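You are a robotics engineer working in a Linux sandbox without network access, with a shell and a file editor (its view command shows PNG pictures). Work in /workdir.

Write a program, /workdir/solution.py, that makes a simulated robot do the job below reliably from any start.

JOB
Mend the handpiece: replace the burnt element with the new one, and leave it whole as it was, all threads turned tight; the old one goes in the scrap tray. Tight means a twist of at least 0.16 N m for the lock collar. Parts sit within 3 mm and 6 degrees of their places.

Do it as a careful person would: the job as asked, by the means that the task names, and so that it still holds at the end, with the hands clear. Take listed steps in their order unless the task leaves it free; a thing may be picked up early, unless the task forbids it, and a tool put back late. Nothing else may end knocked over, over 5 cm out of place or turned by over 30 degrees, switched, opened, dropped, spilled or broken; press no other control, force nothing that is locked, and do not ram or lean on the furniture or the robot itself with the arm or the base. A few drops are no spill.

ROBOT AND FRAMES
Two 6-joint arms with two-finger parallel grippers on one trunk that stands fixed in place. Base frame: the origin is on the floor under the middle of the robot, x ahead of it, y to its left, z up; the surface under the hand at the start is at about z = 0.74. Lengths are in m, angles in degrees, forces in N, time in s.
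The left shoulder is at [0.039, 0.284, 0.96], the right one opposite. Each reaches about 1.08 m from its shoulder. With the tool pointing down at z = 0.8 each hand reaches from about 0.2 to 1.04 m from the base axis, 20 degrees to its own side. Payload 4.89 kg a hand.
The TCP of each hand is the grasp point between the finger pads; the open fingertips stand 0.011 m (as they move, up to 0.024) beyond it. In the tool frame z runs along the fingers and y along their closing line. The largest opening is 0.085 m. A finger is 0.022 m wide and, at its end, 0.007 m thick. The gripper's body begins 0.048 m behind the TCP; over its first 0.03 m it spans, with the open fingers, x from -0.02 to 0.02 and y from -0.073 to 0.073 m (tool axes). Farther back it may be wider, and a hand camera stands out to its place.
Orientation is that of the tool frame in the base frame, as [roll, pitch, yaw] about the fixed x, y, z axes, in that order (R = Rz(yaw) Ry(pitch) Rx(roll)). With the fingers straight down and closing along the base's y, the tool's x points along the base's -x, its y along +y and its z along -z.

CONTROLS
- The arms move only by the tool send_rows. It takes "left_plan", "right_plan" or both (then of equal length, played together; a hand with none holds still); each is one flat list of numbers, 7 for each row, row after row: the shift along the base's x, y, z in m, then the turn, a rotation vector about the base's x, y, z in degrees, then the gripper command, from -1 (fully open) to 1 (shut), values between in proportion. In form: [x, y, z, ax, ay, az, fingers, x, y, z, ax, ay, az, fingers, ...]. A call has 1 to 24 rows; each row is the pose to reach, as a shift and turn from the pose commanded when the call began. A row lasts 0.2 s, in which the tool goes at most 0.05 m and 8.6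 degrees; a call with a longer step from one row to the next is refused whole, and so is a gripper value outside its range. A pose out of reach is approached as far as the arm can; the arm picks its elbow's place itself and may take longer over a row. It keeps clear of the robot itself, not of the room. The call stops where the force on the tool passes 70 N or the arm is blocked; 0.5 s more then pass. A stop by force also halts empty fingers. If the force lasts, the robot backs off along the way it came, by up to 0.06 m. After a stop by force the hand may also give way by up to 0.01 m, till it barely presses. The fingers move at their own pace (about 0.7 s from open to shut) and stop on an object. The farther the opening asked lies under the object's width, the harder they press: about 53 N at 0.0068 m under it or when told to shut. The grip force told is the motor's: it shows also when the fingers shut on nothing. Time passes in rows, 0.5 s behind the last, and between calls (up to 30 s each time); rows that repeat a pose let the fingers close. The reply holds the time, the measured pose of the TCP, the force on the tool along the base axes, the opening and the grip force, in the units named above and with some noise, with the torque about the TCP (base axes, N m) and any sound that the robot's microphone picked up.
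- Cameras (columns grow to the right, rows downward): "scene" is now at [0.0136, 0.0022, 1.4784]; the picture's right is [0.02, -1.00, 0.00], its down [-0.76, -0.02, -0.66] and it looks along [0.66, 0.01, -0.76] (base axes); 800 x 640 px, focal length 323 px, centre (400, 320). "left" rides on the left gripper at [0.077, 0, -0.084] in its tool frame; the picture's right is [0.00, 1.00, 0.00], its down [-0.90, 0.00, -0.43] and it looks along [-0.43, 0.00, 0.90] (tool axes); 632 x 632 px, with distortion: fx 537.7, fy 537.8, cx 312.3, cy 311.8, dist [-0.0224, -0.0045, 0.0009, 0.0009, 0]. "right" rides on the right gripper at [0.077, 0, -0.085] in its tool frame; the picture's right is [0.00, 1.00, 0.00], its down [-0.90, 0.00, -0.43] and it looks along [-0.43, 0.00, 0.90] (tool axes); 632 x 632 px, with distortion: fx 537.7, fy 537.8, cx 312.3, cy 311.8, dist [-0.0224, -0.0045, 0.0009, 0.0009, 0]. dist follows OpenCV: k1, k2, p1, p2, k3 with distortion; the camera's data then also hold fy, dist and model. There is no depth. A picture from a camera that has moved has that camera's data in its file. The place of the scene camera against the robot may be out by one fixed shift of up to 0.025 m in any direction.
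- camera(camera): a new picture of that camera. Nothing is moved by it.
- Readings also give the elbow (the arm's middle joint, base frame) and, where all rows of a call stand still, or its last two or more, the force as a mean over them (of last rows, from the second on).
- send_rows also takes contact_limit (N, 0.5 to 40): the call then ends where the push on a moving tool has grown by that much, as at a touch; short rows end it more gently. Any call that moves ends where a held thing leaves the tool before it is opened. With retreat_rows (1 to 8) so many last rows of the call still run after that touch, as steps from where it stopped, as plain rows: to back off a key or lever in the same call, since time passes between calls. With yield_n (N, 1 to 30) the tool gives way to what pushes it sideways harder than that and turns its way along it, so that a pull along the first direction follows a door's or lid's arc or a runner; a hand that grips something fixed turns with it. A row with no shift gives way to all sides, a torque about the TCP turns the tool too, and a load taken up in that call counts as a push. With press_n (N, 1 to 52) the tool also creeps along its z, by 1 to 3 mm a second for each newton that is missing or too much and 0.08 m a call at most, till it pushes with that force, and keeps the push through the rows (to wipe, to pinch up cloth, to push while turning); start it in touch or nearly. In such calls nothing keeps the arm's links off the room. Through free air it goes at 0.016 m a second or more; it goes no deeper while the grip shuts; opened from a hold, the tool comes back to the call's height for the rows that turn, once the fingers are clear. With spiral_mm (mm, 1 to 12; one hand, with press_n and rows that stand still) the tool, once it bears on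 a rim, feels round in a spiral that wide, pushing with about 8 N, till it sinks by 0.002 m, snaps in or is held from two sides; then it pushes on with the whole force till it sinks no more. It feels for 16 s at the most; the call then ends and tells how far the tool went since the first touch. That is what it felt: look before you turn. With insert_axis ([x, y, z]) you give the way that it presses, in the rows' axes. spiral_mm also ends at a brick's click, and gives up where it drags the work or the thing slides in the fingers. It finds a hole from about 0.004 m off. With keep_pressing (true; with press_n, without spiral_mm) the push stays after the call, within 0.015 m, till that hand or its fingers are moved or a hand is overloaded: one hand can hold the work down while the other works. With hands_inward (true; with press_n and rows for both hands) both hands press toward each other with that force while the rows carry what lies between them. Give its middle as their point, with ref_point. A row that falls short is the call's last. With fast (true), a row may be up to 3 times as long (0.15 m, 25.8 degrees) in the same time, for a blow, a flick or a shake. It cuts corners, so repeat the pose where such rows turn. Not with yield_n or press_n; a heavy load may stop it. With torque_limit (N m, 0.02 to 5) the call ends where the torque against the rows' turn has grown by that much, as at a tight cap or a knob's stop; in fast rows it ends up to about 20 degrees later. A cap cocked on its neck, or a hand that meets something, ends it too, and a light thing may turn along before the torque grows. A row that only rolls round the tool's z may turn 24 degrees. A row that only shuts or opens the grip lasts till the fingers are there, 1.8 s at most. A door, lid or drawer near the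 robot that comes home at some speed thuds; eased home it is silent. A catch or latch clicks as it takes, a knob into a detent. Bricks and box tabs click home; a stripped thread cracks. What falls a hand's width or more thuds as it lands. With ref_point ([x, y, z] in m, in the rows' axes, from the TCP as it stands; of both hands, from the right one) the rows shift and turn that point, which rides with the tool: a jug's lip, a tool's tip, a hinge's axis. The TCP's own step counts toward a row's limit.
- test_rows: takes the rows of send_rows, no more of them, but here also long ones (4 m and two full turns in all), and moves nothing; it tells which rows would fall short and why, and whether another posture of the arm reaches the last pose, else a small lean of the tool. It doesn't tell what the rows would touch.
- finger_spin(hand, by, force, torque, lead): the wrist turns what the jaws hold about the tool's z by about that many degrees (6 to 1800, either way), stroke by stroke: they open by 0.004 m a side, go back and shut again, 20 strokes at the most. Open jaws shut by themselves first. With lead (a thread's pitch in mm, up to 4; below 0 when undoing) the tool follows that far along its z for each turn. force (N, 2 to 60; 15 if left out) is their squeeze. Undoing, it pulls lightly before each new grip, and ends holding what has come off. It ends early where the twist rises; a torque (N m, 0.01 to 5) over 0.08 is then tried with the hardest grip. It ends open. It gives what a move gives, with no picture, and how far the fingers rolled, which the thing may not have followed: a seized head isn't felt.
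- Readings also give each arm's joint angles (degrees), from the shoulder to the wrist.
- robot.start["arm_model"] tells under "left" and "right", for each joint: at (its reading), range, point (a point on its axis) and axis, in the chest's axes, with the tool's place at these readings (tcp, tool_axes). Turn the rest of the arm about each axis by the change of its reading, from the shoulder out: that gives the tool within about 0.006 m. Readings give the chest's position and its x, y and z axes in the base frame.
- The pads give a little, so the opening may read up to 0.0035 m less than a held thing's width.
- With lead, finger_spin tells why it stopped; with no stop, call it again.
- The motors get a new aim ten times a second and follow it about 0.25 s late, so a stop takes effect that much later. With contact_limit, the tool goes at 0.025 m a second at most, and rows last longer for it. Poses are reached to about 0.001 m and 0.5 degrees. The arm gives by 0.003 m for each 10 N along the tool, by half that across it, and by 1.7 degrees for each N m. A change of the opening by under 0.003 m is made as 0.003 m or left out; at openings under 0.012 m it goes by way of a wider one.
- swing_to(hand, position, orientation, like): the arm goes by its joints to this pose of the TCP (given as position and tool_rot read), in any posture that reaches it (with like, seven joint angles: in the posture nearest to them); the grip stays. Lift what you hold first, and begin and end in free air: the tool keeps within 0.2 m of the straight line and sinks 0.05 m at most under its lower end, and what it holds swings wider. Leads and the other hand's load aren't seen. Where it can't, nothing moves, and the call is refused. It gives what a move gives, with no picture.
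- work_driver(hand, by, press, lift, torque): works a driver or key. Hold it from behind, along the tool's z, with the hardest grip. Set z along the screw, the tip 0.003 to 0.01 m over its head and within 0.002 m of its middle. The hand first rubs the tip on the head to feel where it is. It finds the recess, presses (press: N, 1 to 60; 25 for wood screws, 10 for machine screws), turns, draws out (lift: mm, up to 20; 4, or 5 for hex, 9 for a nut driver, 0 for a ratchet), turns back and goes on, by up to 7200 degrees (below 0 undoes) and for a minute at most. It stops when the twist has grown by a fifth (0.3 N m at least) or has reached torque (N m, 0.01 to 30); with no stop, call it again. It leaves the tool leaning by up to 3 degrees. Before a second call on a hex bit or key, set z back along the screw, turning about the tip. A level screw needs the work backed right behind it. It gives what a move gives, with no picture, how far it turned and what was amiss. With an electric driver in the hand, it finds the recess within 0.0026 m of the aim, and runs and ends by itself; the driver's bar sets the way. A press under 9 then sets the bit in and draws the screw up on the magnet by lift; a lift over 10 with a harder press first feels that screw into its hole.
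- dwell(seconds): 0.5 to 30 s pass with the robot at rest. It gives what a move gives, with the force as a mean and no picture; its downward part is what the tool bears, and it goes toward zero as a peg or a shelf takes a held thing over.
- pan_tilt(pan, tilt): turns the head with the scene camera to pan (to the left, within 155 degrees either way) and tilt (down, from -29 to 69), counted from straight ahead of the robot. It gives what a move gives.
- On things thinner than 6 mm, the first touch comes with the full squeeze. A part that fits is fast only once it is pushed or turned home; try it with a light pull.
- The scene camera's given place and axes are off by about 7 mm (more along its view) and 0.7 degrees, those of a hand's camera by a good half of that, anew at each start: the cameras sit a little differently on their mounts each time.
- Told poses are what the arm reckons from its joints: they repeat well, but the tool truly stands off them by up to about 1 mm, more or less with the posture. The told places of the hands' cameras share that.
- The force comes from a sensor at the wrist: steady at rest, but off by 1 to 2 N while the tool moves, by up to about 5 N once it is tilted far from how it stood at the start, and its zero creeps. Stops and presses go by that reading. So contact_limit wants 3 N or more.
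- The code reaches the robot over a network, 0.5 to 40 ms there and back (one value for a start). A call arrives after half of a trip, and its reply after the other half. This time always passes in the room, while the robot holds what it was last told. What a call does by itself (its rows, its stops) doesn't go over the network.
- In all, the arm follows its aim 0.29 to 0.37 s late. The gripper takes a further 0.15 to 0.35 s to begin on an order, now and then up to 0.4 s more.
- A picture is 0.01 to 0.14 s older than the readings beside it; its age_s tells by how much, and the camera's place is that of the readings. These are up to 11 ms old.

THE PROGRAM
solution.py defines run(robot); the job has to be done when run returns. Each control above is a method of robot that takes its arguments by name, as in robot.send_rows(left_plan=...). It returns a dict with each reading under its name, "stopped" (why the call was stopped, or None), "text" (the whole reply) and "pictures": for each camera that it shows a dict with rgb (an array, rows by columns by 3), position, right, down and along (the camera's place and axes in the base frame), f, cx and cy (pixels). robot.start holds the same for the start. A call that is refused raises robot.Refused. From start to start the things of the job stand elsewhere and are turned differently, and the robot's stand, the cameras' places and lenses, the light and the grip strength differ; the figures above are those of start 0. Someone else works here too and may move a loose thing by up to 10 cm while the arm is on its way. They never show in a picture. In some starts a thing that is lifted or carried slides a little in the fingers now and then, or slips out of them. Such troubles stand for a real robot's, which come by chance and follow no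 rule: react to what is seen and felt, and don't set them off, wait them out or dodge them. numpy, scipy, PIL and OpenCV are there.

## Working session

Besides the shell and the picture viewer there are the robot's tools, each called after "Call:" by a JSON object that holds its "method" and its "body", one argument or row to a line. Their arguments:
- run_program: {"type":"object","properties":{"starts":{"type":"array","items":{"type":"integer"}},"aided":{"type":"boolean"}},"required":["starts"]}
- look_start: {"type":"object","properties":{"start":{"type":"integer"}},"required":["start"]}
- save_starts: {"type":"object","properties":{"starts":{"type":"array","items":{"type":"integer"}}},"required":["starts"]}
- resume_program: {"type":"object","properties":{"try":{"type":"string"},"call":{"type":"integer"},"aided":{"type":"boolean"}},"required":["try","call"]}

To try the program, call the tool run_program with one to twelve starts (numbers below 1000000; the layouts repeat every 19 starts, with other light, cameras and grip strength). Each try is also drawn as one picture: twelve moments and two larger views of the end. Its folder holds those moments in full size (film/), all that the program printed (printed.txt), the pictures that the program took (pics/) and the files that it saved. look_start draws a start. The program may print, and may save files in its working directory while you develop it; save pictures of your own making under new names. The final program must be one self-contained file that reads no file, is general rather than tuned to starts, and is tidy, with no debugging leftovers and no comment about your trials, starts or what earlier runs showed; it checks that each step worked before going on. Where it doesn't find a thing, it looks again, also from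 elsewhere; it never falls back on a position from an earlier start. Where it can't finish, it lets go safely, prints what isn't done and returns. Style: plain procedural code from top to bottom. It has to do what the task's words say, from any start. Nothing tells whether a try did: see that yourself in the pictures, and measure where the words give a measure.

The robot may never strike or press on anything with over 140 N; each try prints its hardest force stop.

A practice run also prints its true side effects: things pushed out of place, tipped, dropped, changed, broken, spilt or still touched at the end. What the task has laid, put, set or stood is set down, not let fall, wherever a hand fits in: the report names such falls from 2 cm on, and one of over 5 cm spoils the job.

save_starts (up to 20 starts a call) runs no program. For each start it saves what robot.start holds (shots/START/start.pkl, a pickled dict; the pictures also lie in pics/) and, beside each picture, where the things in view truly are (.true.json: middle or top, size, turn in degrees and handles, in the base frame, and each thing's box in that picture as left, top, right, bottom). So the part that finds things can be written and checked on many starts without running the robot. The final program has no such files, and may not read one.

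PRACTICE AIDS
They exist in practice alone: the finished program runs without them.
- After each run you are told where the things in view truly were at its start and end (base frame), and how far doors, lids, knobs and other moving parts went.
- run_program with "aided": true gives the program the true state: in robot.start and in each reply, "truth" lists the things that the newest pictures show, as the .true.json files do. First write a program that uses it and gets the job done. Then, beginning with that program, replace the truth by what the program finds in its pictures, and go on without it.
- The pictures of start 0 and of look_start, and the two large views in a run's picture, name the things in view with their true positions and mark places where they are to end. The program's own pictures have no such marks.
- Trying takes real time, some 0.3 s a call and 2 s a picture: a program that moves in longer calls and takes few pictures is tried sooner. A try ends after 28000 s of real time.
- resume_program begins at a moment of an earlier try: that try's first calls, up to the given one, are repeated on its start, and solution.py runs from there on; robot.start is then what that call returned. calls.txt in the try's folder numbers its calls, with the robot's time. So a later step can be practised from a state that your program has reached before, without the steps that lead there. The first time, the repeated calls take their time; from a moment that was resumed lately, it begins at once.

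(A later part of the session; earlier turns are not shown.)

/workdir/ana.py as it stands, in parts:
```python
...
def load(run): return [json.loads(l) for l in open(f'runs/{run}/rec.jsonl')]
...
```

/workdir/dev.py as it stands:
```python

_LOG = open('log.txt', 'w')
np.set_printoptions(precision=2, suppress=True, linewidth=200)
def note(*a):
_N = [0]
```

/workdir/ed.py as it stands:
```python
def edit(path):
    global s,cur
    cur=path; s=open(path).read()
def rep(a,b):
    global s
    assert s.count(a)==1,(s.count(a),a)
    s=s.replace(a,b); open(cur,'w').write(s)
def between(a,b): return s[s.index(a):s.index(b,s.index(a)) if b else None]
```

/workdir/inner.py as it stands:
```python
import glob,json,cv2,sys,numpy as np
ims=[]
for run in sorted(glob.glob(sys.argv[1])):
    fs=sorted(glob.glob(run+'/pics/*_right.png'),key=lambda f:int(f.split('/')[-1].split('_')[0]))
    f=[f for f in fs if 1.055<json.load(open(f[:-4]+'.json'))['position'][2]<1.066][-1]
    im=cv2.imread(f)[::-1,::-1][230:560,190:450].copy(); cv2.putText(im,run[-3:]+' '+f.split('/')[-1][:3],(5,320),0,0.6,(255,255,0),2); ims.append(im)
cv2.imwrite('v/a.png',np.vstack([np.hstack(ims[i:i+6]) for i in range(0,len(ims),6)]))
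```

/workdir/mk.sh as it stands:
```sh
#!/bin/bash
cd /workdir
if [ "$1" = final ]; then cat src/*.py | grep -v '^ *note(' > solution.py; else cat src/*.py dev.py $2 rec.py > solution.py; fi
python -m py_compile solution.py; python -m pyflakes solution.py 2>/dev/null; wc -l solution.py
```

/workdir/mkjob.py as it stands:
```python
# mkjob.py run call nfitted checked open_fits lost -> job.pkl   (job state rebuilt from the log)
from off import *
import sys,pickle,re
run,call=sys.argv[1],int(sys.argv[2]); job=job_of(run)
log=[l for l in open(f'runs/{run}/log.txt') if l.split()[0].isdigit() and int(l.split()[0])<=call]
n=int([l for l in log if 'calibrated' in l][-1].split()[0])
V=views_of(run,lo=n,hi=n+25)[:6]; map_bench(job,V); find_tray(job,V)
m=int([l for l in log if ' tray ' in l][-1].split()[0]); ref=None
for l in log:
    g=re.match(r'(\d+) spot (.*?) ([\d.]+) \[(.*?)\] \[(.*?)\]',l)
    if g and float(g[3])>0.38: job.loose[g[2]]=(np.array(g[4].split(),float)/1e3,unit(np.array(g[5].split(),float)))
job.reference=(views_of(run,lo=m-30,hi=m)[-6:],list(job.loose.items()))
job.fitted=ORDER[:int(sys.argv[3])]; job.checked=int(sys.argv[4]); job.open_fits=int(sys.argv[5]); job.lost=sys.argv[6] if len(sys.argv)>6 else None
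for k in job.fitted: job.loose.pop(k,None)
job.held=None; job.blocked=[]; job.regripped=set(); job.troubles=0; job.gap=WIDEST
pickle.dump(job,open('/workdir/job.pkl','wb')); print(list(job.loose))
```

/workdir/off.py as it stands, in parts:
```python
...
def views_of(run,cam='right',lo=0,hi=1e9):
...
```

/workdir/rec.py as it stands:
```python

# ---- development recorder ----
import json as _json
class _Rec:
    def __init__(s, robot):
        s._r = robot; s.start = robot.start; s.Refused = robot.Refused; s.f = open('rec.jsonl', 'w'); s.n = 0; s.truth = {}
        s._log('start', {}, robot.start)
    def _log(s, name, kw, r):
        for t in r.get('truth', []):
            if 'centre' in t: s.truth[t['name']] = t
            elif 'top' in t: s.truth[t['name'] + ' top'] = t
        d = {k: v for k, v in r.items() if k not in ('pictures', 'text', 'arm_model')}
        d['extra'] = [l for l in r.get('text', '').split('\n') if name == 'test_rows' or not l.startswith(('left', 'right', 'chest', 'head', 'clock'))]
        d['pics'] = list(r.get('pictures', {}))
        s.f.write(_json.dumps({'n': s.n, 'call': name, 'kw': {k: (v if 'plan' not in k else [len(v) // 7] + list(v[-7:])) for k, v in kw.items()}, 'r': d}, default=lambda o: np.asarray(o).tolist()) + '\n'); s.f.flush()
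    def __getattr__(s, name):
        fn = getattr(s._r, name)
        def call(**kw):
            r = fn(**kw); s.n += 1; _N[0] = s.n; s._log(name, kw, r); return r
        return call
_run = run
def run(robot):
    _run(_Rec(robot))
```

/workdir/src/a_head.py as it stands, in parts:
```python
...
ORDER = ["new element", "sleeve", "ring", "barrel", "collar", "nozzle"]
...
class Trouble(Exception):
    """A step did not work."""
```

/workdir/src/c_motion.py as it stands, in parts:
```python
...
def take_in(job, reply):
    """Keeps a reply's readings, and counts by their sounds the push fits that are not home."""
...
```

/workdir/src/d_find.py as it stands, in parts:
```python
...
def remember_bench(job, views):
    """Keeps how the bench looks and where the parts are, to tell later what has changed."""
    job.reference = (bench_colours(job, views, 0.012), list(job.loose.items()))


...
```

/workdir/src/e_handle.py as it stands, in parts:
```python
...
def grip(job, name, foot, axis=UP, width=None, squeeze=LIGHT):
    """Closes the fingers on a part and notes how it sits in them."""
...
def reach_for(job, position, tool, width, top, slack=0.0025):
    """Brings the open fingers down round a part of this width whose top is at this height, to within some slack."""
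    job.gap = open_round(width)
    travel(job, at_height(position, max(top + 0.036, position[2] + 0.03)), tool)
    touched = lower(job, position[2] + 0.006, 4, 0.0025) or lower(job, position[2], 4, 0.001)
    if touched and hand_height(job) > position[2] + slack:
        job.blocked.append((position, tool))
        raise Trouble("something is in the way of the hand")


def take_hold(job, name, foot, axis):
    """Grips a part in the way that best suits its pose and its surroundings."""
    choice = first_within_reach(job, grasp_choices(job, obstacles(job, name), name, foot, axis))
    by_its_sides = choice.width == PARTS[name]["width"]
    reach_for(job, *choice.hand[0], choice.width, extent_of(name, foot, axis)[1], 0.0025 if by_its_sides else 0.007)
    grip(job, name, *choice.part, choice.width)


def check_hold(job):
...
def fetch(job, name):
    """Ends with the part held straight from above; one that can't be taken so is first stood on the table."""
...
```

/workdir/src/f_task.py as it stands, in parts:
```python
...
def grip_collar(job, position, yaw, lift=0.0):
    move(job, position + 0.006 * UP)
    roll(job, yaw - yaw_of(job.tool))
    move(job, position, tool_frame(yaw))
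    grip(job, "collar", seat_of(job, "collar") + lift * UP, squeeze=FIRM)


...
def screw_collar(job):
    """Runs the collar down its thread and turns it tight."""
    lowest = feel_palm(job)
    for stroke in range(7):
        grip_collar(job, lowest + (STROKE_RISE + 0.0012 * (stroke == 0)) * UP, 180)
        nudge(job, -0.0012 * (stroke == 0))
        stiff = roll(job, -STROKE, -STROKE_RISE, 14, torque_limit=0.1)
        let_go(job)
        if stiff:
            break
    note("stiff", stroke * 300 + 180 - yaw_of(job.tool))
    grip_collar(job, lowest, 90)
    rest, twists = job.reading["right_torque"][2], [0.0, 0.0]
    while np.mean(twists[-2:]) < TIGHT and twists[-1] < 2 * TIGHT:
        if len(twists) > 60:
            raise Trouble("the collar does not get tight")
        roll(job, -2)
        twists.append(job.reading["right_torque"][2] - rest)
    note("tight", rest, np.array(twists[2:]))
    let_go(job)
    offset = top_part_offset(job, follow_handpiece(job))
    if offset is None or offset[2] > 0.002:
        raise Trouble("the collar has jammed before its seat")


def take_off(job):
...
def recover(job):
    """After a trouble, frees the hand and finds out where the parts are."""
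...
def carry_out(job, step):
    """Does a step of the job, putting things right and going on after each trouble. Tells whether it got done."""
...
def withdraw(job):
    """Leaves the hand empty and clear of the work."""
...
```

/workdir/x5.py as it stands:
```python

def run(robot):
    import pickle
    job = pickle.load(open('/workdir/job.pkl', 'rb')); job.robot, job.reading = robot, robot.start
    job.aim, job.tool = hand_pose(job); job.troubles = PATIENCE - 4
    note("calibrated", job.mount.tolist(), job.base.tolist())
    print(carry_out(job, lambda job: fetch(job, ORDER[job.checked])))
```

```bash
cd /workdir && python - <<'E'
from ed import *
edit('src/f_task.py')
rep('''    grip_collar(job, lowest, 90)
    rest, twists = job.reading["right_torque"][2], [0.0, 0.0]
''','''    rest = np.mean([take_in(job, job.robot.dwell(seconds=0.5))["right_torque"][2] for _ in range(5)])
    grip_collar(job, lowest, 90)
    twists = [0.0, 0.0]
''')
rep('''        raise Trouble("the collar has jammed before its seat")
''','''        raise Trouble("the collar has jammed before its seat")
    print(f"The collar is tight at {twists[-1]:.2f} N m.")
''')
edit('src/e_handle.py')
rep('''        job.blocked.append((position, tool))
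''','')
rep('''    """Grips a part in the way that best suits its pose and its surroundings."""''','''    """Grips a part in the way that best suits its pose and surroundings. A way that fails stays noted as blocked."""''')
rep('''    by_its_sides = choice''','''    job.blocked.append(choice.hand[0])
    by_its_sides = choice''')
rep('''    grip(job, name, *choice.part, choice.width)
''','''    grip(job, name, *choice.part, choice.width)
    job.blocked.pop()
''')
edit('mkjob.py')
rep("job.reference=(views_of(run,lo=m-30,hi=m)[-6:],list(job.loose.items()))","remember_bench(job,views_of(run,lo=m-30,hi=m)[-6:])")
edit('x5.py')
rep("print(carry_out(job, lambda job: fetch(job, ORDER[job.checked])))","recover(job); print(carry_out(job, rebuild)); withdraw(job)")
E
python ana.py 041_start106 1306 1330 nozzle | grep -v test_r | sed 's/ Tz[^ ]*//; s/send_r //; s/ t[0-9]\{4\}//; s/ \[-\?1[78][0-9.,-]*\]//' | cut -c1-150 | sed -n '1,12p;20,23p'; python mkjob.py 041_start106 1330 6 5 1; ./mk.sh dev x5.py
```

```text
1306 r24(0.0,0.0,-26.4|0) conta=7 [0.5381,-0.1013,0.9596] F[0.0,-0.4,0.5] o26.9 g25 stopped in row 22: touch <nozz [0.541,-0.101,0.956] y-92.0 t9>
1307 r6(0.0,0.0,0.0|0) [0.5381,-0.1013,0.9596] F[-0.3,-0.2,0.1] o38.8 g0  <nozz [0.541,-0.101,0.956] y-92.0 t9>
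1308 r4(0.0,0.0,67.2|0) [0.5371,-0.1023,1.0275] F[0.2,-0.3,-0.3] o38.8 g0  <nozz [0.541,-0.101,0.956] y-92.0 t9>
1309 r2(-1.0,-0.1,-0.2|-0) [0.5362,-0.1023,1.0274] F[-0.1,-0.9,-0.2] o38.8 g0  <nozz [0.541,-0.101,0.956] y-92.0 t9>
1310 r2(0.2,0.2,-10.2|0) [0.5362,-0.1022,1.0173] F[0.2,-0.7,0.4] o38.8 g0  <nozz [0.541,-0.101,0.956] y-92.0 t9>
1311 r6(0.0,0.0,0.0|0) [0.5362,-0.1022,1.0173] F[0.2,-0.7,0.7] o0.0 g42  <nozz [0.541,-0.101,0.956] y-92.0 t9>
1312 r14(0.0,0.0,-18.1|0) conta=3.5 [0.5367,-0.1019,0.9998] F[0.3,-0.5,3.3] o0.0 g42  <nozz [0.541,-0.101,0.956] y-92.0 t9>
1313 r20(0.0,0.0,-15.0|0) conta=3 [0.5368,-0.1017,0.9998] F[0.2,-0.4,0.8] o0.0 g42 stopped in row 4: touch <nozz [0.541,-0.101,0.956] y-92.0 t9>
1314 r3(0.0,0.0,-1.4|0) [0.5369,-0.1016,0.9997] F[0.4,-0.5,2.6] o0.0 g43  <nozz [0.541,-0.101,0.956] y-92.0 t9>
1315 r3(0.0,0.0,-1.4|0) [0.5371,-0.1015,0.9995] F[0.1,-0.4,6.6] o0.0 g43  <nozz [0.541,-0.101,0.956] y-92.0 t9>
1316 r3(0.0,0.0,-1.4|0) [0.5368,-0.1014,0.9993] F[1.4,-0.5,8.6] o0.0 g43  <nozz [0.541,-0.101,0.955] y-92.0 t9>
1317 r3(0.0,0.0,-1.4|0) [0.5373,-0.1012,0.9978] F[0.2,-0.7,8.7] o0.0 g43  <nozz [0.541,-0.101,0.954] y-92.0 t10>
1325 r3(0.0,0.0,-1.4|0) [0.5382,-0.101,0.9967] F[-0.9,-1.4,30.6] o0.0 g43  <nozz [0.542,-0.101,0.953] y-91.0 t12>
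1326 r3(0.0,0.0,-1.4|0) [0.538,-0.1011,0.9966] F[0.4,-0.4,32.5] o0.0 g43  <nozz [0.541,-0.101,0.953] y-91.0 t12>
1327 r3(0.0,0.0,-1.4|0) [0.538,-0.1012,0.9965] F[0.0,-0.7,34.5] o0.0 g43  <nozz [0.541,-0.101,0.953] y-91.0 t12>
1328 r3(0.0,0.0,-1.4|0) [0.538,-0.1013,0.9965] F[-0.4,-0.7,36.5] o0.0 g43  <nozz [0.542,-0.101,0.953] y-91.0 t12>
['burnt element']
1538 solution.py
```

Call:
{"method": "resume_program", "body": {
  "try": "041_start106",
  "call": 1330,
  "aided": true
}}

```text
start 106: the program ran to its end; ended at 2433 s after 129 calls; force stops 0; side effects: none; picture: runs/042_start106/film.png
truly, at the start (base frame, m): steel barrel middle [0.537, -0.101, 0.902], turned -92.0 degrees; new element middle [0.5, -0.227, 0.779], turned -86.0 degrees; lock collar middle [0.537, -0.101, 0.865], turned -92.0 degrees; air nozzle middle [0.537, -0.101, 0.948], turned -92.0 degrees; scrap tray top [0.518, 0.102, 0.744], turned -106.0 degrees; scrap tray middle [0.518, 0.102, 0.754], turned -106.0 degrees; clamped handle middle [0.537, -0.101, 0.802], turned -92.0 degrees; spares tray middle [0.535, -0.275, 0.75], turned -86.0 degrees; screen cloth middle [0.558, 0.398, 0.761], its own corners [[0.661, 0.403, 0.746], [0.623, 0.424, 0.741], [0.475, 0.469, 0.741], [0.569, 0.294, 0.747]], 24% lying open
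truly, at the end (base frame, m): steel barrel middle [0.537, -0.102, 0.902], turned 40.0 degrees; lock collar middle [0.537, -0.101, 0.865], turned 33.0 degrees; air nozzle middle [0.537, -0.101, 0.948], turned -91.0 degrees; burnt element middle [0.517, 0.101, 0.752], turned -30.0 degrees; scrap tray top [0.518, 0.102, 0.744], turned -106.0 degrees; clamped handle middle [0.537, -0.101, 0.802], turned -92.0 degrees; spares tray middle [0.535, -0.277, 0.75], turned -86.0 degrees
True
```

```bash
cd /workdir && cp -r src old/src_043 && ./mk.sh final && awk 'length>120' solution.py | wc -l; grep -c 'note(' solution.py; grep -n 'open(' solution.py; cat > st.py <<'E'
import ast
t=ast.parse(open('/workdir/solution.py').read())
defs=[n.name for n in t.body if isinstance(n,(ast.FunctionDef,ast.ClassDef))]+[x.id for n in t.body if isinstance(n,ast.Assign) for tt in n.targets for x in ast.walk(tt) if isinstance(x,ast.Name)]
used={n.id for n in ast.walk(t) if isinstance(n,ast.Name) and isinstance(n.ctx,ast.Load)}
print('unused',[d for d in defs if d not in used])
for f in t.body:
    if isinstance(f,ast.FunctionDef):
        st={n.id for n in ast.walk(f) if isinstance(n,ast.Name) and isinstance(n.ctx,ast.Store)}|{a.arg for a in f.args.args}; ld={n.id for n in ast.walk(f) if isinstance(n,ast.Name) and isinstance(n.ctx,ast.Load)}
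        if st-ld-{'_'}: print(f.name,st-ld-{'_'})
E
python st.py
```

```text
1482 solution.py
0
0
unused ['run']
```

Call:
{"method": "run_program", "body": {
  "starts": [300]
}}

```text
start 300: the program ran to its end; ended at 1264 s after 752 calls; force stops 0; side effects: none; picture: runs/043_start300/film.png
truly, at the start (base frame, m): steel barrel middle [0.552, -0.099, 0.902], turned -92.0 degrees; new element middle [0.47, -0.291, 0.779], turned -71.0 degrees; lock collar middle [0.552, -0.099, 0.865], turned -92.0 degrees; air nozzle middle [0.552, -0.099, 0.948], turned -92.0 degrees; scrap tray top [0.541, 0.068, 0.744], turned -119.0 degrees; spares tray middle [0.517, -0.328, 0.75], turned -71.0 degrees; clamped handle middle [0.552, -0.099, 0.802], turned -92.0 degrees
truly, at the end (base frame, m): steel barrel middle [0.553, -0.1, 0.902], turned -93.0 degrees; lock collar middle [0.552, -0.099, 0.865], turned 34.0 degrees; air nozzle middle [0.553, -0.1, 0.948], turned -92.0 degrees; burnt element middle [0.544, 0.064, 0.751], turned -46.0 degrees; scrap tray top [0.541, 0.067, 0.744], turned -119.0 degrees; clamped handle middle [0.552, -0.099, 0.802], turned -92.0 degrees; spares tray middle [0.517, -0.328, 0.75], turned -71.0 degrees
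The collar is tight at 0.27 N m.
The handpiece is mended.
```

Call:
{"method": "run_program", "body": {
  "starts": [301,302,303,304,305,306,307,308,309,310,311,312]
}}

```text
start 301: the program ran to its end; ended at 1268 s after 744 calls; force stops 0; side effects: none; picture: runs/044_start301/film.png
truly, at the start (base frame, m): steel barrel middle [0.572, -0.112, 0.902], turned -97.0 degrees; new element middle [0.525, -0.266, 0.779], turned -82.0 degrees; lock collar middle [0.572, -0.112, 0.865], turned -97.0 degrees; air nozzle middle [0.572, -0.112, 0.948], turned -97.0 degrees; scrap tray top [0.62, 0.081, 0.744], turned -80.0 degrees; spares tray middle [0.564, -0.311, 0.75], turned -82.0 degrees; scrap tray middle [0.62, 0.081, 0.754], turned -80.0 degrees; clamped handle middle [0.572, -0.112, 0.802], turned -97.0 degrees
truly, at the end (base frame, m): steel barrel middle [0.572, -0.112, 0.902], turned -97.0 degrees; lock collar middle [0.572, -0.112, 0.865], turned 29.0 degrees; air nozzle middle [0.572, -0.112, 0.948], turned -97.0 degrees; burnt element middle [0.62, 0.079, 0.752], turned -149.0 degrees; scrap tray top [0.62, 0.081, 0.744], turned -80.0 degrees; clamped handle middle [0.572, -0.112, 0.802], turned -97.0 degrees; spares tray middle [0.564, -0.311, 0.75], turned -82.0 degrees
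The collar is tight at 0.28 N m.
The handpiece is mended.

start 302: the program ran to its end; ended at 1246 s after 747 calls; force stops 0; side effects: none; picture: runs/044_start302/film.png
truly, at the start (base frame, m): steel barrel middle [0.606, 0.008, 0.902], turned -87.0 degrees; new element middle [0.559, -0.144, 0.779], turned -88.0 degrees; lock collar middle [0.606, 0.008, 0.865], turned -87.0 degrees; air nozzle middle [0.606, 0.008, 0.948], turned -87.0 degrees; scrap tray top [0.598, 0.182, 0.744], turned -83.0 degrees; scrap tray middle [0.598, 0.182, 0.754], turned -83.0 degrees; spares tray middle [0.593, -0.193, 0.75], turned -88.0 degrees; screen cloth middle [0.586, 0.508, 0.761], its own corners [[0.688, 0.521, 0.746], [0.648, 0.538, 0.741], [0.497, 0.571, 0.741], [0.605, 0.405, 0.747]], 24% lying open; clamped handle middle [0.606, 0.008, 0.802], turned -87.0 degrees
truly, at the end (base frame, m): steel barrel middle [0.606, 0.008, 0.902], turned -86.0 degrees; lock collar middle [0.606, 0.008, 0.865], turned 34.0 degrees; air nozzle middle [0.606, 0.008, 0.948], turned -86.0 degrees; burnt element middle [0.597, 0.182, 0.752], turned -150.0 degrees; scrap tray top [0.598, 0.182, 0.744], turned -83.0 degrees; clamped handle middle [0.606, 0.008, 0.802], turned -87.0 degrees; spares tray middle [0.593, -0.193, 0.75], turned -88.0 degrees
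The collar is tight at 0.27 N m.
The handpiece is mended.

start 303: the program ran to its end; ended at 1350 s after 822 calls; force stops 0; side effects: none; picture: runs/044_start303/film.png
truly, at the start (base frame, m): steel barrel middle [0.62, -0.067, 0.902], turned -92.0 degrees; new element middle [0.594, -0.213, 0.779], turned -71.0 degrees; lock collar middle [0.62, -0.067, 0.865], turned -92.0 degrees; air nozzle middle [0.62, -0.067, 0.948], turned -92.0 degrees; scrap tray top [0.623, 0.133, 0.744], turned -109.0 degrees; scrap tray middle [0.623, 0.133, 0.754], turned -109.0 degrees; spares tray middle [0.64, -0.25, 0.75], turned -71.0 degrees
truly, at the end (base frame, m): steel barrel middle [0.621, -0.067, 0.902], turned -93.0 degrees; lock collar middle [0.62, -0.067, 0.865], turned 29.0 degrees; air nozzle middle [0.621, -0.067, 0.948], turned -93.0 degrees; burnt element middle [0.617, 0.135, 0.752], turned 150.0 degrees; scrap tray top [0.623, 0.133, 0.744], turned -109.0 degrees; clamped handle middle [0.62, -0.067, 0.802], turned -93.0 degrees; spares tray middle [0.64, -0.25, 0.75], turned -71.0 degrees
Trouble: the ring is not in the fingers.
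The collar is tight at 0.29 N m.
The handpiece is mended.

start 304: the program ran to its end; ended at 1347 s after 824 calls; force stops 0; side effects: none; picture: runs/044_start304/film.png
truly, at the start (base frame, m): steel barrel middle [0.588, -0.088, 0.902], turned -94.0 degrees; new element middle [0.546, -0.228, 0.779], turned -92.0 degrees; lock collar middle [0.588, -0.088, 0.865], turned -94.0 degrees; air nozzle middle [0.588, -0.088, 0.948], turned -94.0 degrees; scrap tray top [0.578, 0.107, 0.744], turned -91.0 degrees
truly, at the end (base frame, m): steel barrel middle [0.588, -0.088, 0.902], turned -94.0 degrees; new element middle [0.588, -0.088, 0.889], turned -91.0 degrees; lock collar middle [0.588, -0.088, 0.865], turned -15.0 degrees; air nozzle middle [0.588, -0.087, 0.948], turned -94.0 degrees; burnt element middle [0.578, 0.108, 0.752], turned -15.0 degrees; scrap tray top [0.579, 0.107, 0.744], turned -91.0 degrees; clamped handle middle [0.588, -0.088, 0.802], turned -94.0 degrees; spares tray middle [0.576, -0.279, 0.75], turned -92.0 degrees
Trouble: the collar is not in the fingers.
The collar is tight at 0.27 N m.
The handpiece is mended.

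start 305: the program ran to its end; ended at 1257 s after 747 calls; force stops 0; side effects: none; picture: runs/044_start305/film.png
truly, at the start (base frame, m): steel barrel middle [0.552, -0.119, 0.902], turned -91.0 degrees; new element middle [0.515, -0.264, 0.779], turned -110.0 degrees; lock collar middle [0.552, -0.119, 0.865], turned -91.0 degrees; air nozzle middle [0.552, -0.119, 0.948], turned -91.0 degrees; scrap tray top [0.538, 0.085, 0.744], turned -118.0 degrees
truly, at the end (base frame, m): steel barrel middle [0.552, -0.119, 0.902], turned -91.0 degrees; lock collar middle [0.552, -0.119, 0.865], turned 37.0 degrees; air nozzle middle [0.552, -0.119, 0.948], turned -91.0 degrees; burnt element middle [0.541, 0.082, 0.752], turned -45.0 degrees; scrap tray top [0.538, 0.085, 0.744], turned -118.0 degrees; clamped handle middle [0.552, -0.119, 0.802], turned -91.0 degrees; spares tray middle [0.528, -0.322, 0.75], turned -110.0 degrees
The collar is tight at 0.27 N m.
The handpiece is mended.

start 306: the program ran to its end; ended at 1679 s after 992 calls; force stops 0; side effects: none; picture: runs/044_start306/film.png
truly, at the start (base frame, m): steel barrel middle [0.569, -0.097, 0.902], turned -87.0 degrees; new element middle [0.565, -0.231, 0.779], turned -105.0 degrees; lock collar middle [0.569, -0.097, 0.865], turned -87.0 degrees; air nozzle middle [0.569, -0.097, 0.948], turned -87.0 degrees; scrap tray top [0.534, 0.094, 0.744], turned -67.0 degrees; spares tray middle [0.583, -0.287, 0.75], turned -105.0 degrees; clamped handle middle [0.569, -0.097, 0.802], turned -87.0 degrees; scrap tray middle [0.534, 0.094, 0.754], turned -67.0 degrees
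truly, at the end (base frame, m): steel barrel middle [0.57, -0.097, 0.902], turned -86.0 degrees; lock collar middle [0.569, -0.097, 0.865], turned 41.0 degrees; air nozzle middle [0.57, -0.096, 0.948], turned 165.0 degrees; burnt element middle [0.534, 0.095, 0.752], turned -135.0 degrees; scrap tray top [0.534, 0.094, 0.744], turned -67.0 degrees; clamped handle middle [0.569, -0.097, 0.802], turned -87.0 degrees; spares tray middle [0.583, -0.287, 0.75], turned -105.0 degrees
Trouble: the nozzle is not in the fingers.
The collar is tight at 0.26 N m.
Trouble: the nozzle can't be stood upright.
The handpiece is mended.

start 307: the program ran to its end; ended at 1250 s after 743 calls; force stops 0; side effects: none; picture: runs/044_start307/film.png
truly, at the start (base frame, m): steel barrel middle [0.582, -0.091, 0.902], turned -84.0 degrees; new element middle [0.567, -0.248, 0.779], turned -114.0 degrees; lock collar middle [0.582, -0.091, 0.865], turned -84.0 degrees; air nozzle middle [0.582, -0.091, 0.948], turned -84.0 degrees; scrap tray top [0.57, 0.11, 0.744], turned -86.0 degrees; spares tray middle [0.576, -0.306, 0.75], turned -114.0 degrees; scrap tray middle [0.57, 0.11, 0.754], turned -86.0 degrees; clamped handle middle [0.582, -0.091, 0.802], turned -84.0 degrees
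truly, at the end (base frame, m): steel barrel middle [0.582, -0.091, 0.902], turned -82.0 degrees; lock collar middle [0.582, -0.091, 0.865], turned 45.0 degrees; air nozzle middle [0.583, -0.091, 0.948], turned -83.0 degrees; burnt element middle [0.567, 0.111, 0.752], turned -15.0 degrees; scrap tray top [0.57, 0.11, 0.744], turned -86.0 degrees; clamped handle middle [0.582, -0.091, 0.802], turned -84.0 degrees; spares tray middle [0.576, -0.306, 0.75], turned -114.0 degrees
The collar is tight at 0.28 N m.
The handpiece is mended.

start 308: the program ran to its end; ended at 2076 s after 1224 calls; force stops 0; side effects: none; picture: runs/044_start308/film.png
truly, at the start (base frame, m): steel barrel middle [0.566, -0.125, 0.902], turned -89.0 degrees; new element middle [0.563, -0.286, 0.779], turned -105.0 degrees; lock collar middle [0.566, -0.125, 0.865], turned -89.0 degrees; air nozzle middle [0.566, -0.125, 0.948], turned -89.0 degrees; scrap tray top [0.546, 0.088, 0.744], turned -104.0 degrees; scrap tray middle [0.546, 0.088, 0.754], turned -104.0 degrees; spares tray middle [0.581, -0.343, 0.75], turned -105.0 degrees; screen cloth middle [0.563, 0.376, 0.761], its own corners [[0.666, 0.386, 0.746], [0.627, 0.404, 0.741], [0.477, 0.442, 0.741], [0.579, 0.272, 0.747]], 24% lying open; clamped handle middle [0.566, -0.125, 0.802], turned -89.0 degrees
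truly, at the end (base frame, m): steel barrel middle [0.566, -0.124, 0.902], turned -89.0 degrees; lock collar middle [0.566, -0.124, 0.865], turned 45.0 degrees; air nozzle middle [0.566, -0.124, 0.948], turned -26.0 degrees; burnt element middle [0.538, 0.092, 0.751], turned -30.0 degrees; scrap tray top [0.546, 0.088, 0.744], turned -104.0 degrees; clamped handle middle [0.566, -0.124, 0.802], turned -89.0 degrees; spares tray middle [0.581, -0.343, 0.75], turned -105.0 degrees
Trouble: the sleeve is not in the fingers.
The collar is tight at 0.29 N m.
Trouble: the nozzle is not in the fingers.
Trouble: the nozzle is not where it was.
Trouble: the nozzle is not where it was.
The handpiece is mended.

start 309: the program ran to its end; ended at 1518 s after 920 calls; force stops 0; side effects: none; picture: runs/044_start309/film.png
truly, at the start (base frame, m): steel barrel middle [0.563, -0.035, 0.902], turned -86.0 degrees; new element middle [0.529, -0.198, 0.779], turned -68.0 degrees; lock collar middle [0.563, -0.035, 0.865], turned -86.0 degrees; air nozzle middle [0.563, -0.035, 0.948], turned -86.0 degrees; scrap tray top [0.564, 0.185, 0.744], turned -88.0 degrees; clamped handle middle [0.563, -0.035, 0.802], turned -86.0 degrees; spares tray middle [0.578, -0.233, 0.75], turned -68.0 degrees; scrap tray middle [0.564, 0.185, 0.754], turned -88.0 degrees
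truly, at the end (base frame, m): steel barrel middle [0.564, -0.035, 0.902], turned -79.0 degrees; lock collar middle [0.563, -0.035, 0.865], turned 41.0 degrees; air nozzle middle [0.564, -0.034, 0.948], turned -86.0 degrees; burnt element middle [0.564, 0.185, 0.752], turned -165.0 degrees; scrap tray top [0.564, 0.185, 0.744], turned -88.0 degrees; clamped handle middle [0.563, -0.035, 0.802], turned -86.0 degrees; spares tray middle [0.578, -0.233, 0.75], turned -68.0 degrees
Trouble: the sleeve is not in the fingers.
Trouble: the barrel is not in the fingers.
The collar is tight at 0.27 N m.
The handpiece is mended.

start 310: the program ran to its end; ended at 1444 s after 859 calls; force stops 0; side effects: none; picture: runs/044_start310/film.png
truly, at the start (base frame, m): steel barrel middle [0.572, -0.108, 0.902], turned -95.0 degrees; new element middle [0.566, -0.277, 0.779], turned -125.0 degrees; lock collar middle [0.572, -0.108, 0.865], turned -95.0 degrees; air nozzle middle [0.572, -0.108, 0.948], turned -95.0 degrees; scrap tray top [0.562, 0.092, 0.744], turned -107.0 degrees; spares tray middle [0.563, -0.336, 0.75], turned -125.0 degrees; grey barrel plug middle [0.48, -0.57, 0.745], turned 85.0 degrees; handpiece leaflet middle [0.877, -0.332, 0.873], turned -94.0 degrees; grey test lead middle [0.669, -0.587, 0.742]; red banana plug middle [0.475, -0.59, 0.745], turned 85.0 degrees; red test lead middle [0.667, -0.607, 0.742]; scrap tray middle [0.562, 0.092, 0.754], turned -107.0 degrees; yellow banana plug middle [0.473, -0.609, 0.745], turned 85.0 degrees; yellow test lead middle [0.666, -0.627, 0.742]; black banana plug middle [0.471, -0.629, 0.745], turned 85.0 degrees
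truly, at the end (base frame, m): steel barrel middle [0.572, -0.108, 0.902], turned -104.0 degrees; lock collar middle [0.572, -0.108, 0.865], turned 28.0 degrees; air nozzle middle [0.572, -0.108, 0.948], turned -103.0 degrees; burnt element middle [0.565, 0.092, 0.752], turned -179.0 degrees; scrap tray top [0.562, 0.092, 0.744], turned -107.0 degrees; clamped handle middle [0.572, -0.108, 0.802], turned -95.0 degrees; spares tray middle [0.563, -0.336, 0.75], turned -125.0 degrees
Trouble: the new element does not go into its place.
The collar is tight at 0.29 N m.
The handpiece is mended.

start 311: the program ran to its end; ended at 1320 s after 821 calls; force stops 0; side effects: none; picture: runs/044_start311/film.png
truly, at the start (base frame, m): steel barrel middle [0.571, -0.133, 0.902], turned -87.0 degrees; new element middle [0.561, -0.291, 0.779], turned -74.0 degrees; lock collar middle [0.571, -0.133, 0.865], turned -87.0 degrees; air nozzle middle [0.571, -0.133, 0.948], turned -87.0 degrees; scrap tray top [0.558, 0.05, 0.744], turned -91.0 degrees; scrap tray middle [0.558, 0.05, 0.754], turned -91.0 degrees; clamped handle middle [0.571, -0.133, 0.802], turned -87.0 degrees; spares tray middle [0.606, -0.331, 0.75], turned -74.0 degrees; screen cloth middle [0.555, 0.367, 0.761], its own corners [[0.657, 0.38, 0.746], [0.618, 0.397, 0.741], [0.467, 0.431, 0.741], [0.574, 0.265, 0.747]], 24% lying open
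truly, at the end (base frame, m): steel barrel middle [0.571, -0.132, 0.902], turned -86.0 degrees; lock collar middle [0.571, -0.133, 0.865], turned 41.0 degrees; air nozzle middle [0.572, -0.132, 0.948], turned -88.0 degrees; burnt element middle [0.558, 0.049, 0.752], turned -165.0 degrees; scrap tray top [0.558, 0.05, 0.744], turned -91.0 degrees; clamped handle middle [0.571, -0.133, 0.802], turned -87.0 degrees; spares tray middle [0.606, -0.331, 0.75], turned -74.0 degrees
Trouble: the collar is not in the fingers.
The collar is tight at 0.28 N m.
The handpiece is mended.

start 312: the program ran to its end; ended at 1605 s after 969 calls; force stops 0; side effects: none; picture: runs/044_start312/film.png
truly, at the start (base frame, m): steel barrel middle [0.601, 0.062, 0.902], turned -83.0 degrees; new element middle [0.586, -0.112, 0.779], turned -107.0 degrees; lock collar middle [0.601, 0.062, 0.865], turned -83.0 degrees; air nozzle middle [0.601, 0.062, 0.948], turned -83.0 degrees; scrap tray top [0.577, 0.237, 0.744], turned -99.0 degrees
truly, at the end (base frame, m): steel barrel middle [0.602, 0.063, 0.902], turned -74.0 degrees; lock collar middle [0.602, 0.062, 0.865], turned 50.0 degrees; air nozzle middle [0.602, 0.063, 0.948], turned -82.0 degrees; burnt element middle [0.57, 0.236, 0.751], turned 180.0 degrees; scrap tray top [0.577, 0.238, 0.744], turned -99.0 degrees; clamped handle middle [0.602, 0.062, 0.802], turned -84.0 degrees; spares tray middle [0.603, -0.169, 0.75], turned -107.0 degrees
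Trouble: the ring is not in the fingers.
The collar is tight at 0.28 N m.
Trouble: the nozzle is not in the fingers.
The handpiece is mended.
```

```bash
cd /workdir && cp solution.py old/solution_044.py && diff solution.py runs/044_start301/solution.py && python inner.py 'runs/044_*' && python - <<'E'
import glob,json,cv2,numpy as np
top=cv2.resize(cv2.imread('v/a.png'),(1320,558)); ims=[]
for s in (303,304,306,308,309,310,311,312):
    fs=sorted(glob.glob(f'runs/044_start{s}/pics/*_right.png'),key=lambda f:int(f.split('/')[-1].split('_')[0]))
    n=[int(f.split('/')[-1].split('_')[0]) for f in fs]; z=[int(json.load(open(f[:-4]+'.json'))['position'][2]*1e3)-825 for f in fs]
    sv=[i for i in range(16,len(z)-6) if abs(z[i]-350)<3 and abs(z[i-1]-350)>3]
    print(s,[(n[i-1],z[i-1],n[i]-n[i-1],z[i+6]) for i in sv])
    for i in sv:
        if not (abs(z[i-1]-233)<2 and (abs(z[i+6]-233)<2 or abs(z[i+6]-173)<2)):
            im=cv2.resize(cv2.imread(fs[i+1])[::-1,::-1],(264,264)); cv2.putText(im,f'{s}:{n[i+1]}',(5,255),0,0.6,(255,255,0),2); ims.append(im)
while len(ims)%5: ims.append(ims[0]*0)
cv2.imwrite('v/a.png',np.vstack([top]+[np.hstack(ims[i:i+5]) for i in range(0,len(ims),5)]))
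E
```

```text
303 [(300, 233, 29, 233), (354, 233, 37, 173), (534, 114, 12, 114)]
304 [(298, 233, 30, 233), (352, 233, 32, 172), (641, 114, 14, 114)]
306 [(97, 276, 32, 113), (332, 232, 30, 232), (387, 232, 33, 172), (927, 113, 23, 248)]
308 [(306, 233, 29, 233), (360, 233, 32, 173), (489, 114, 15, 114), (838, 114, 14, 114), (944, 114, 5, 114), (1085, 114, 5, 114)]
309 [(300, 233, 26, 114), (358, 114, 4, 233), (387, 233, 34, 173), (651, 114, 15, 114)]
310 [(298, 233, 29, 234), (352, 233, 32, 172), (437, 205, 72, 172)]
311 [(306, 233, 29, 233), (360, 233, 33, 173), (638, 114, 12, 114)]
312 [(266, 236, 13, 115), (391, 233, 31, 233), (447, 233, 33, 173), (889, 114, 14, 114)]
```

View /workdir/v/a.png

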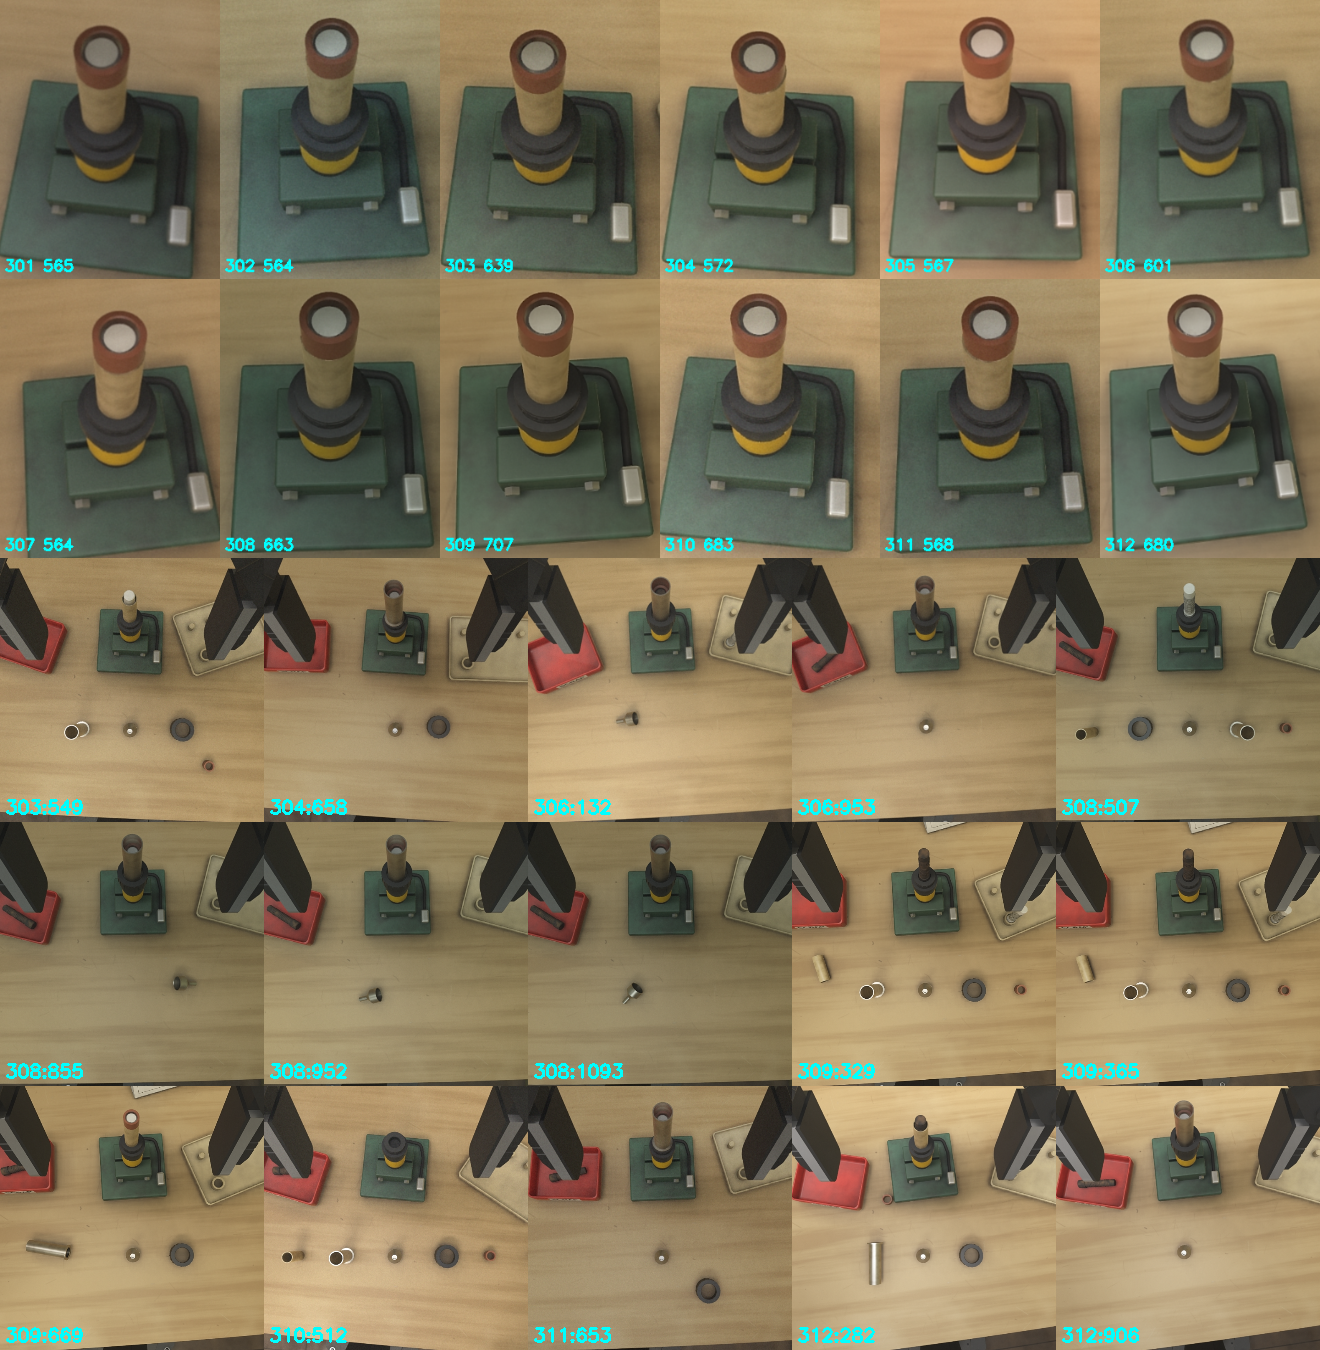

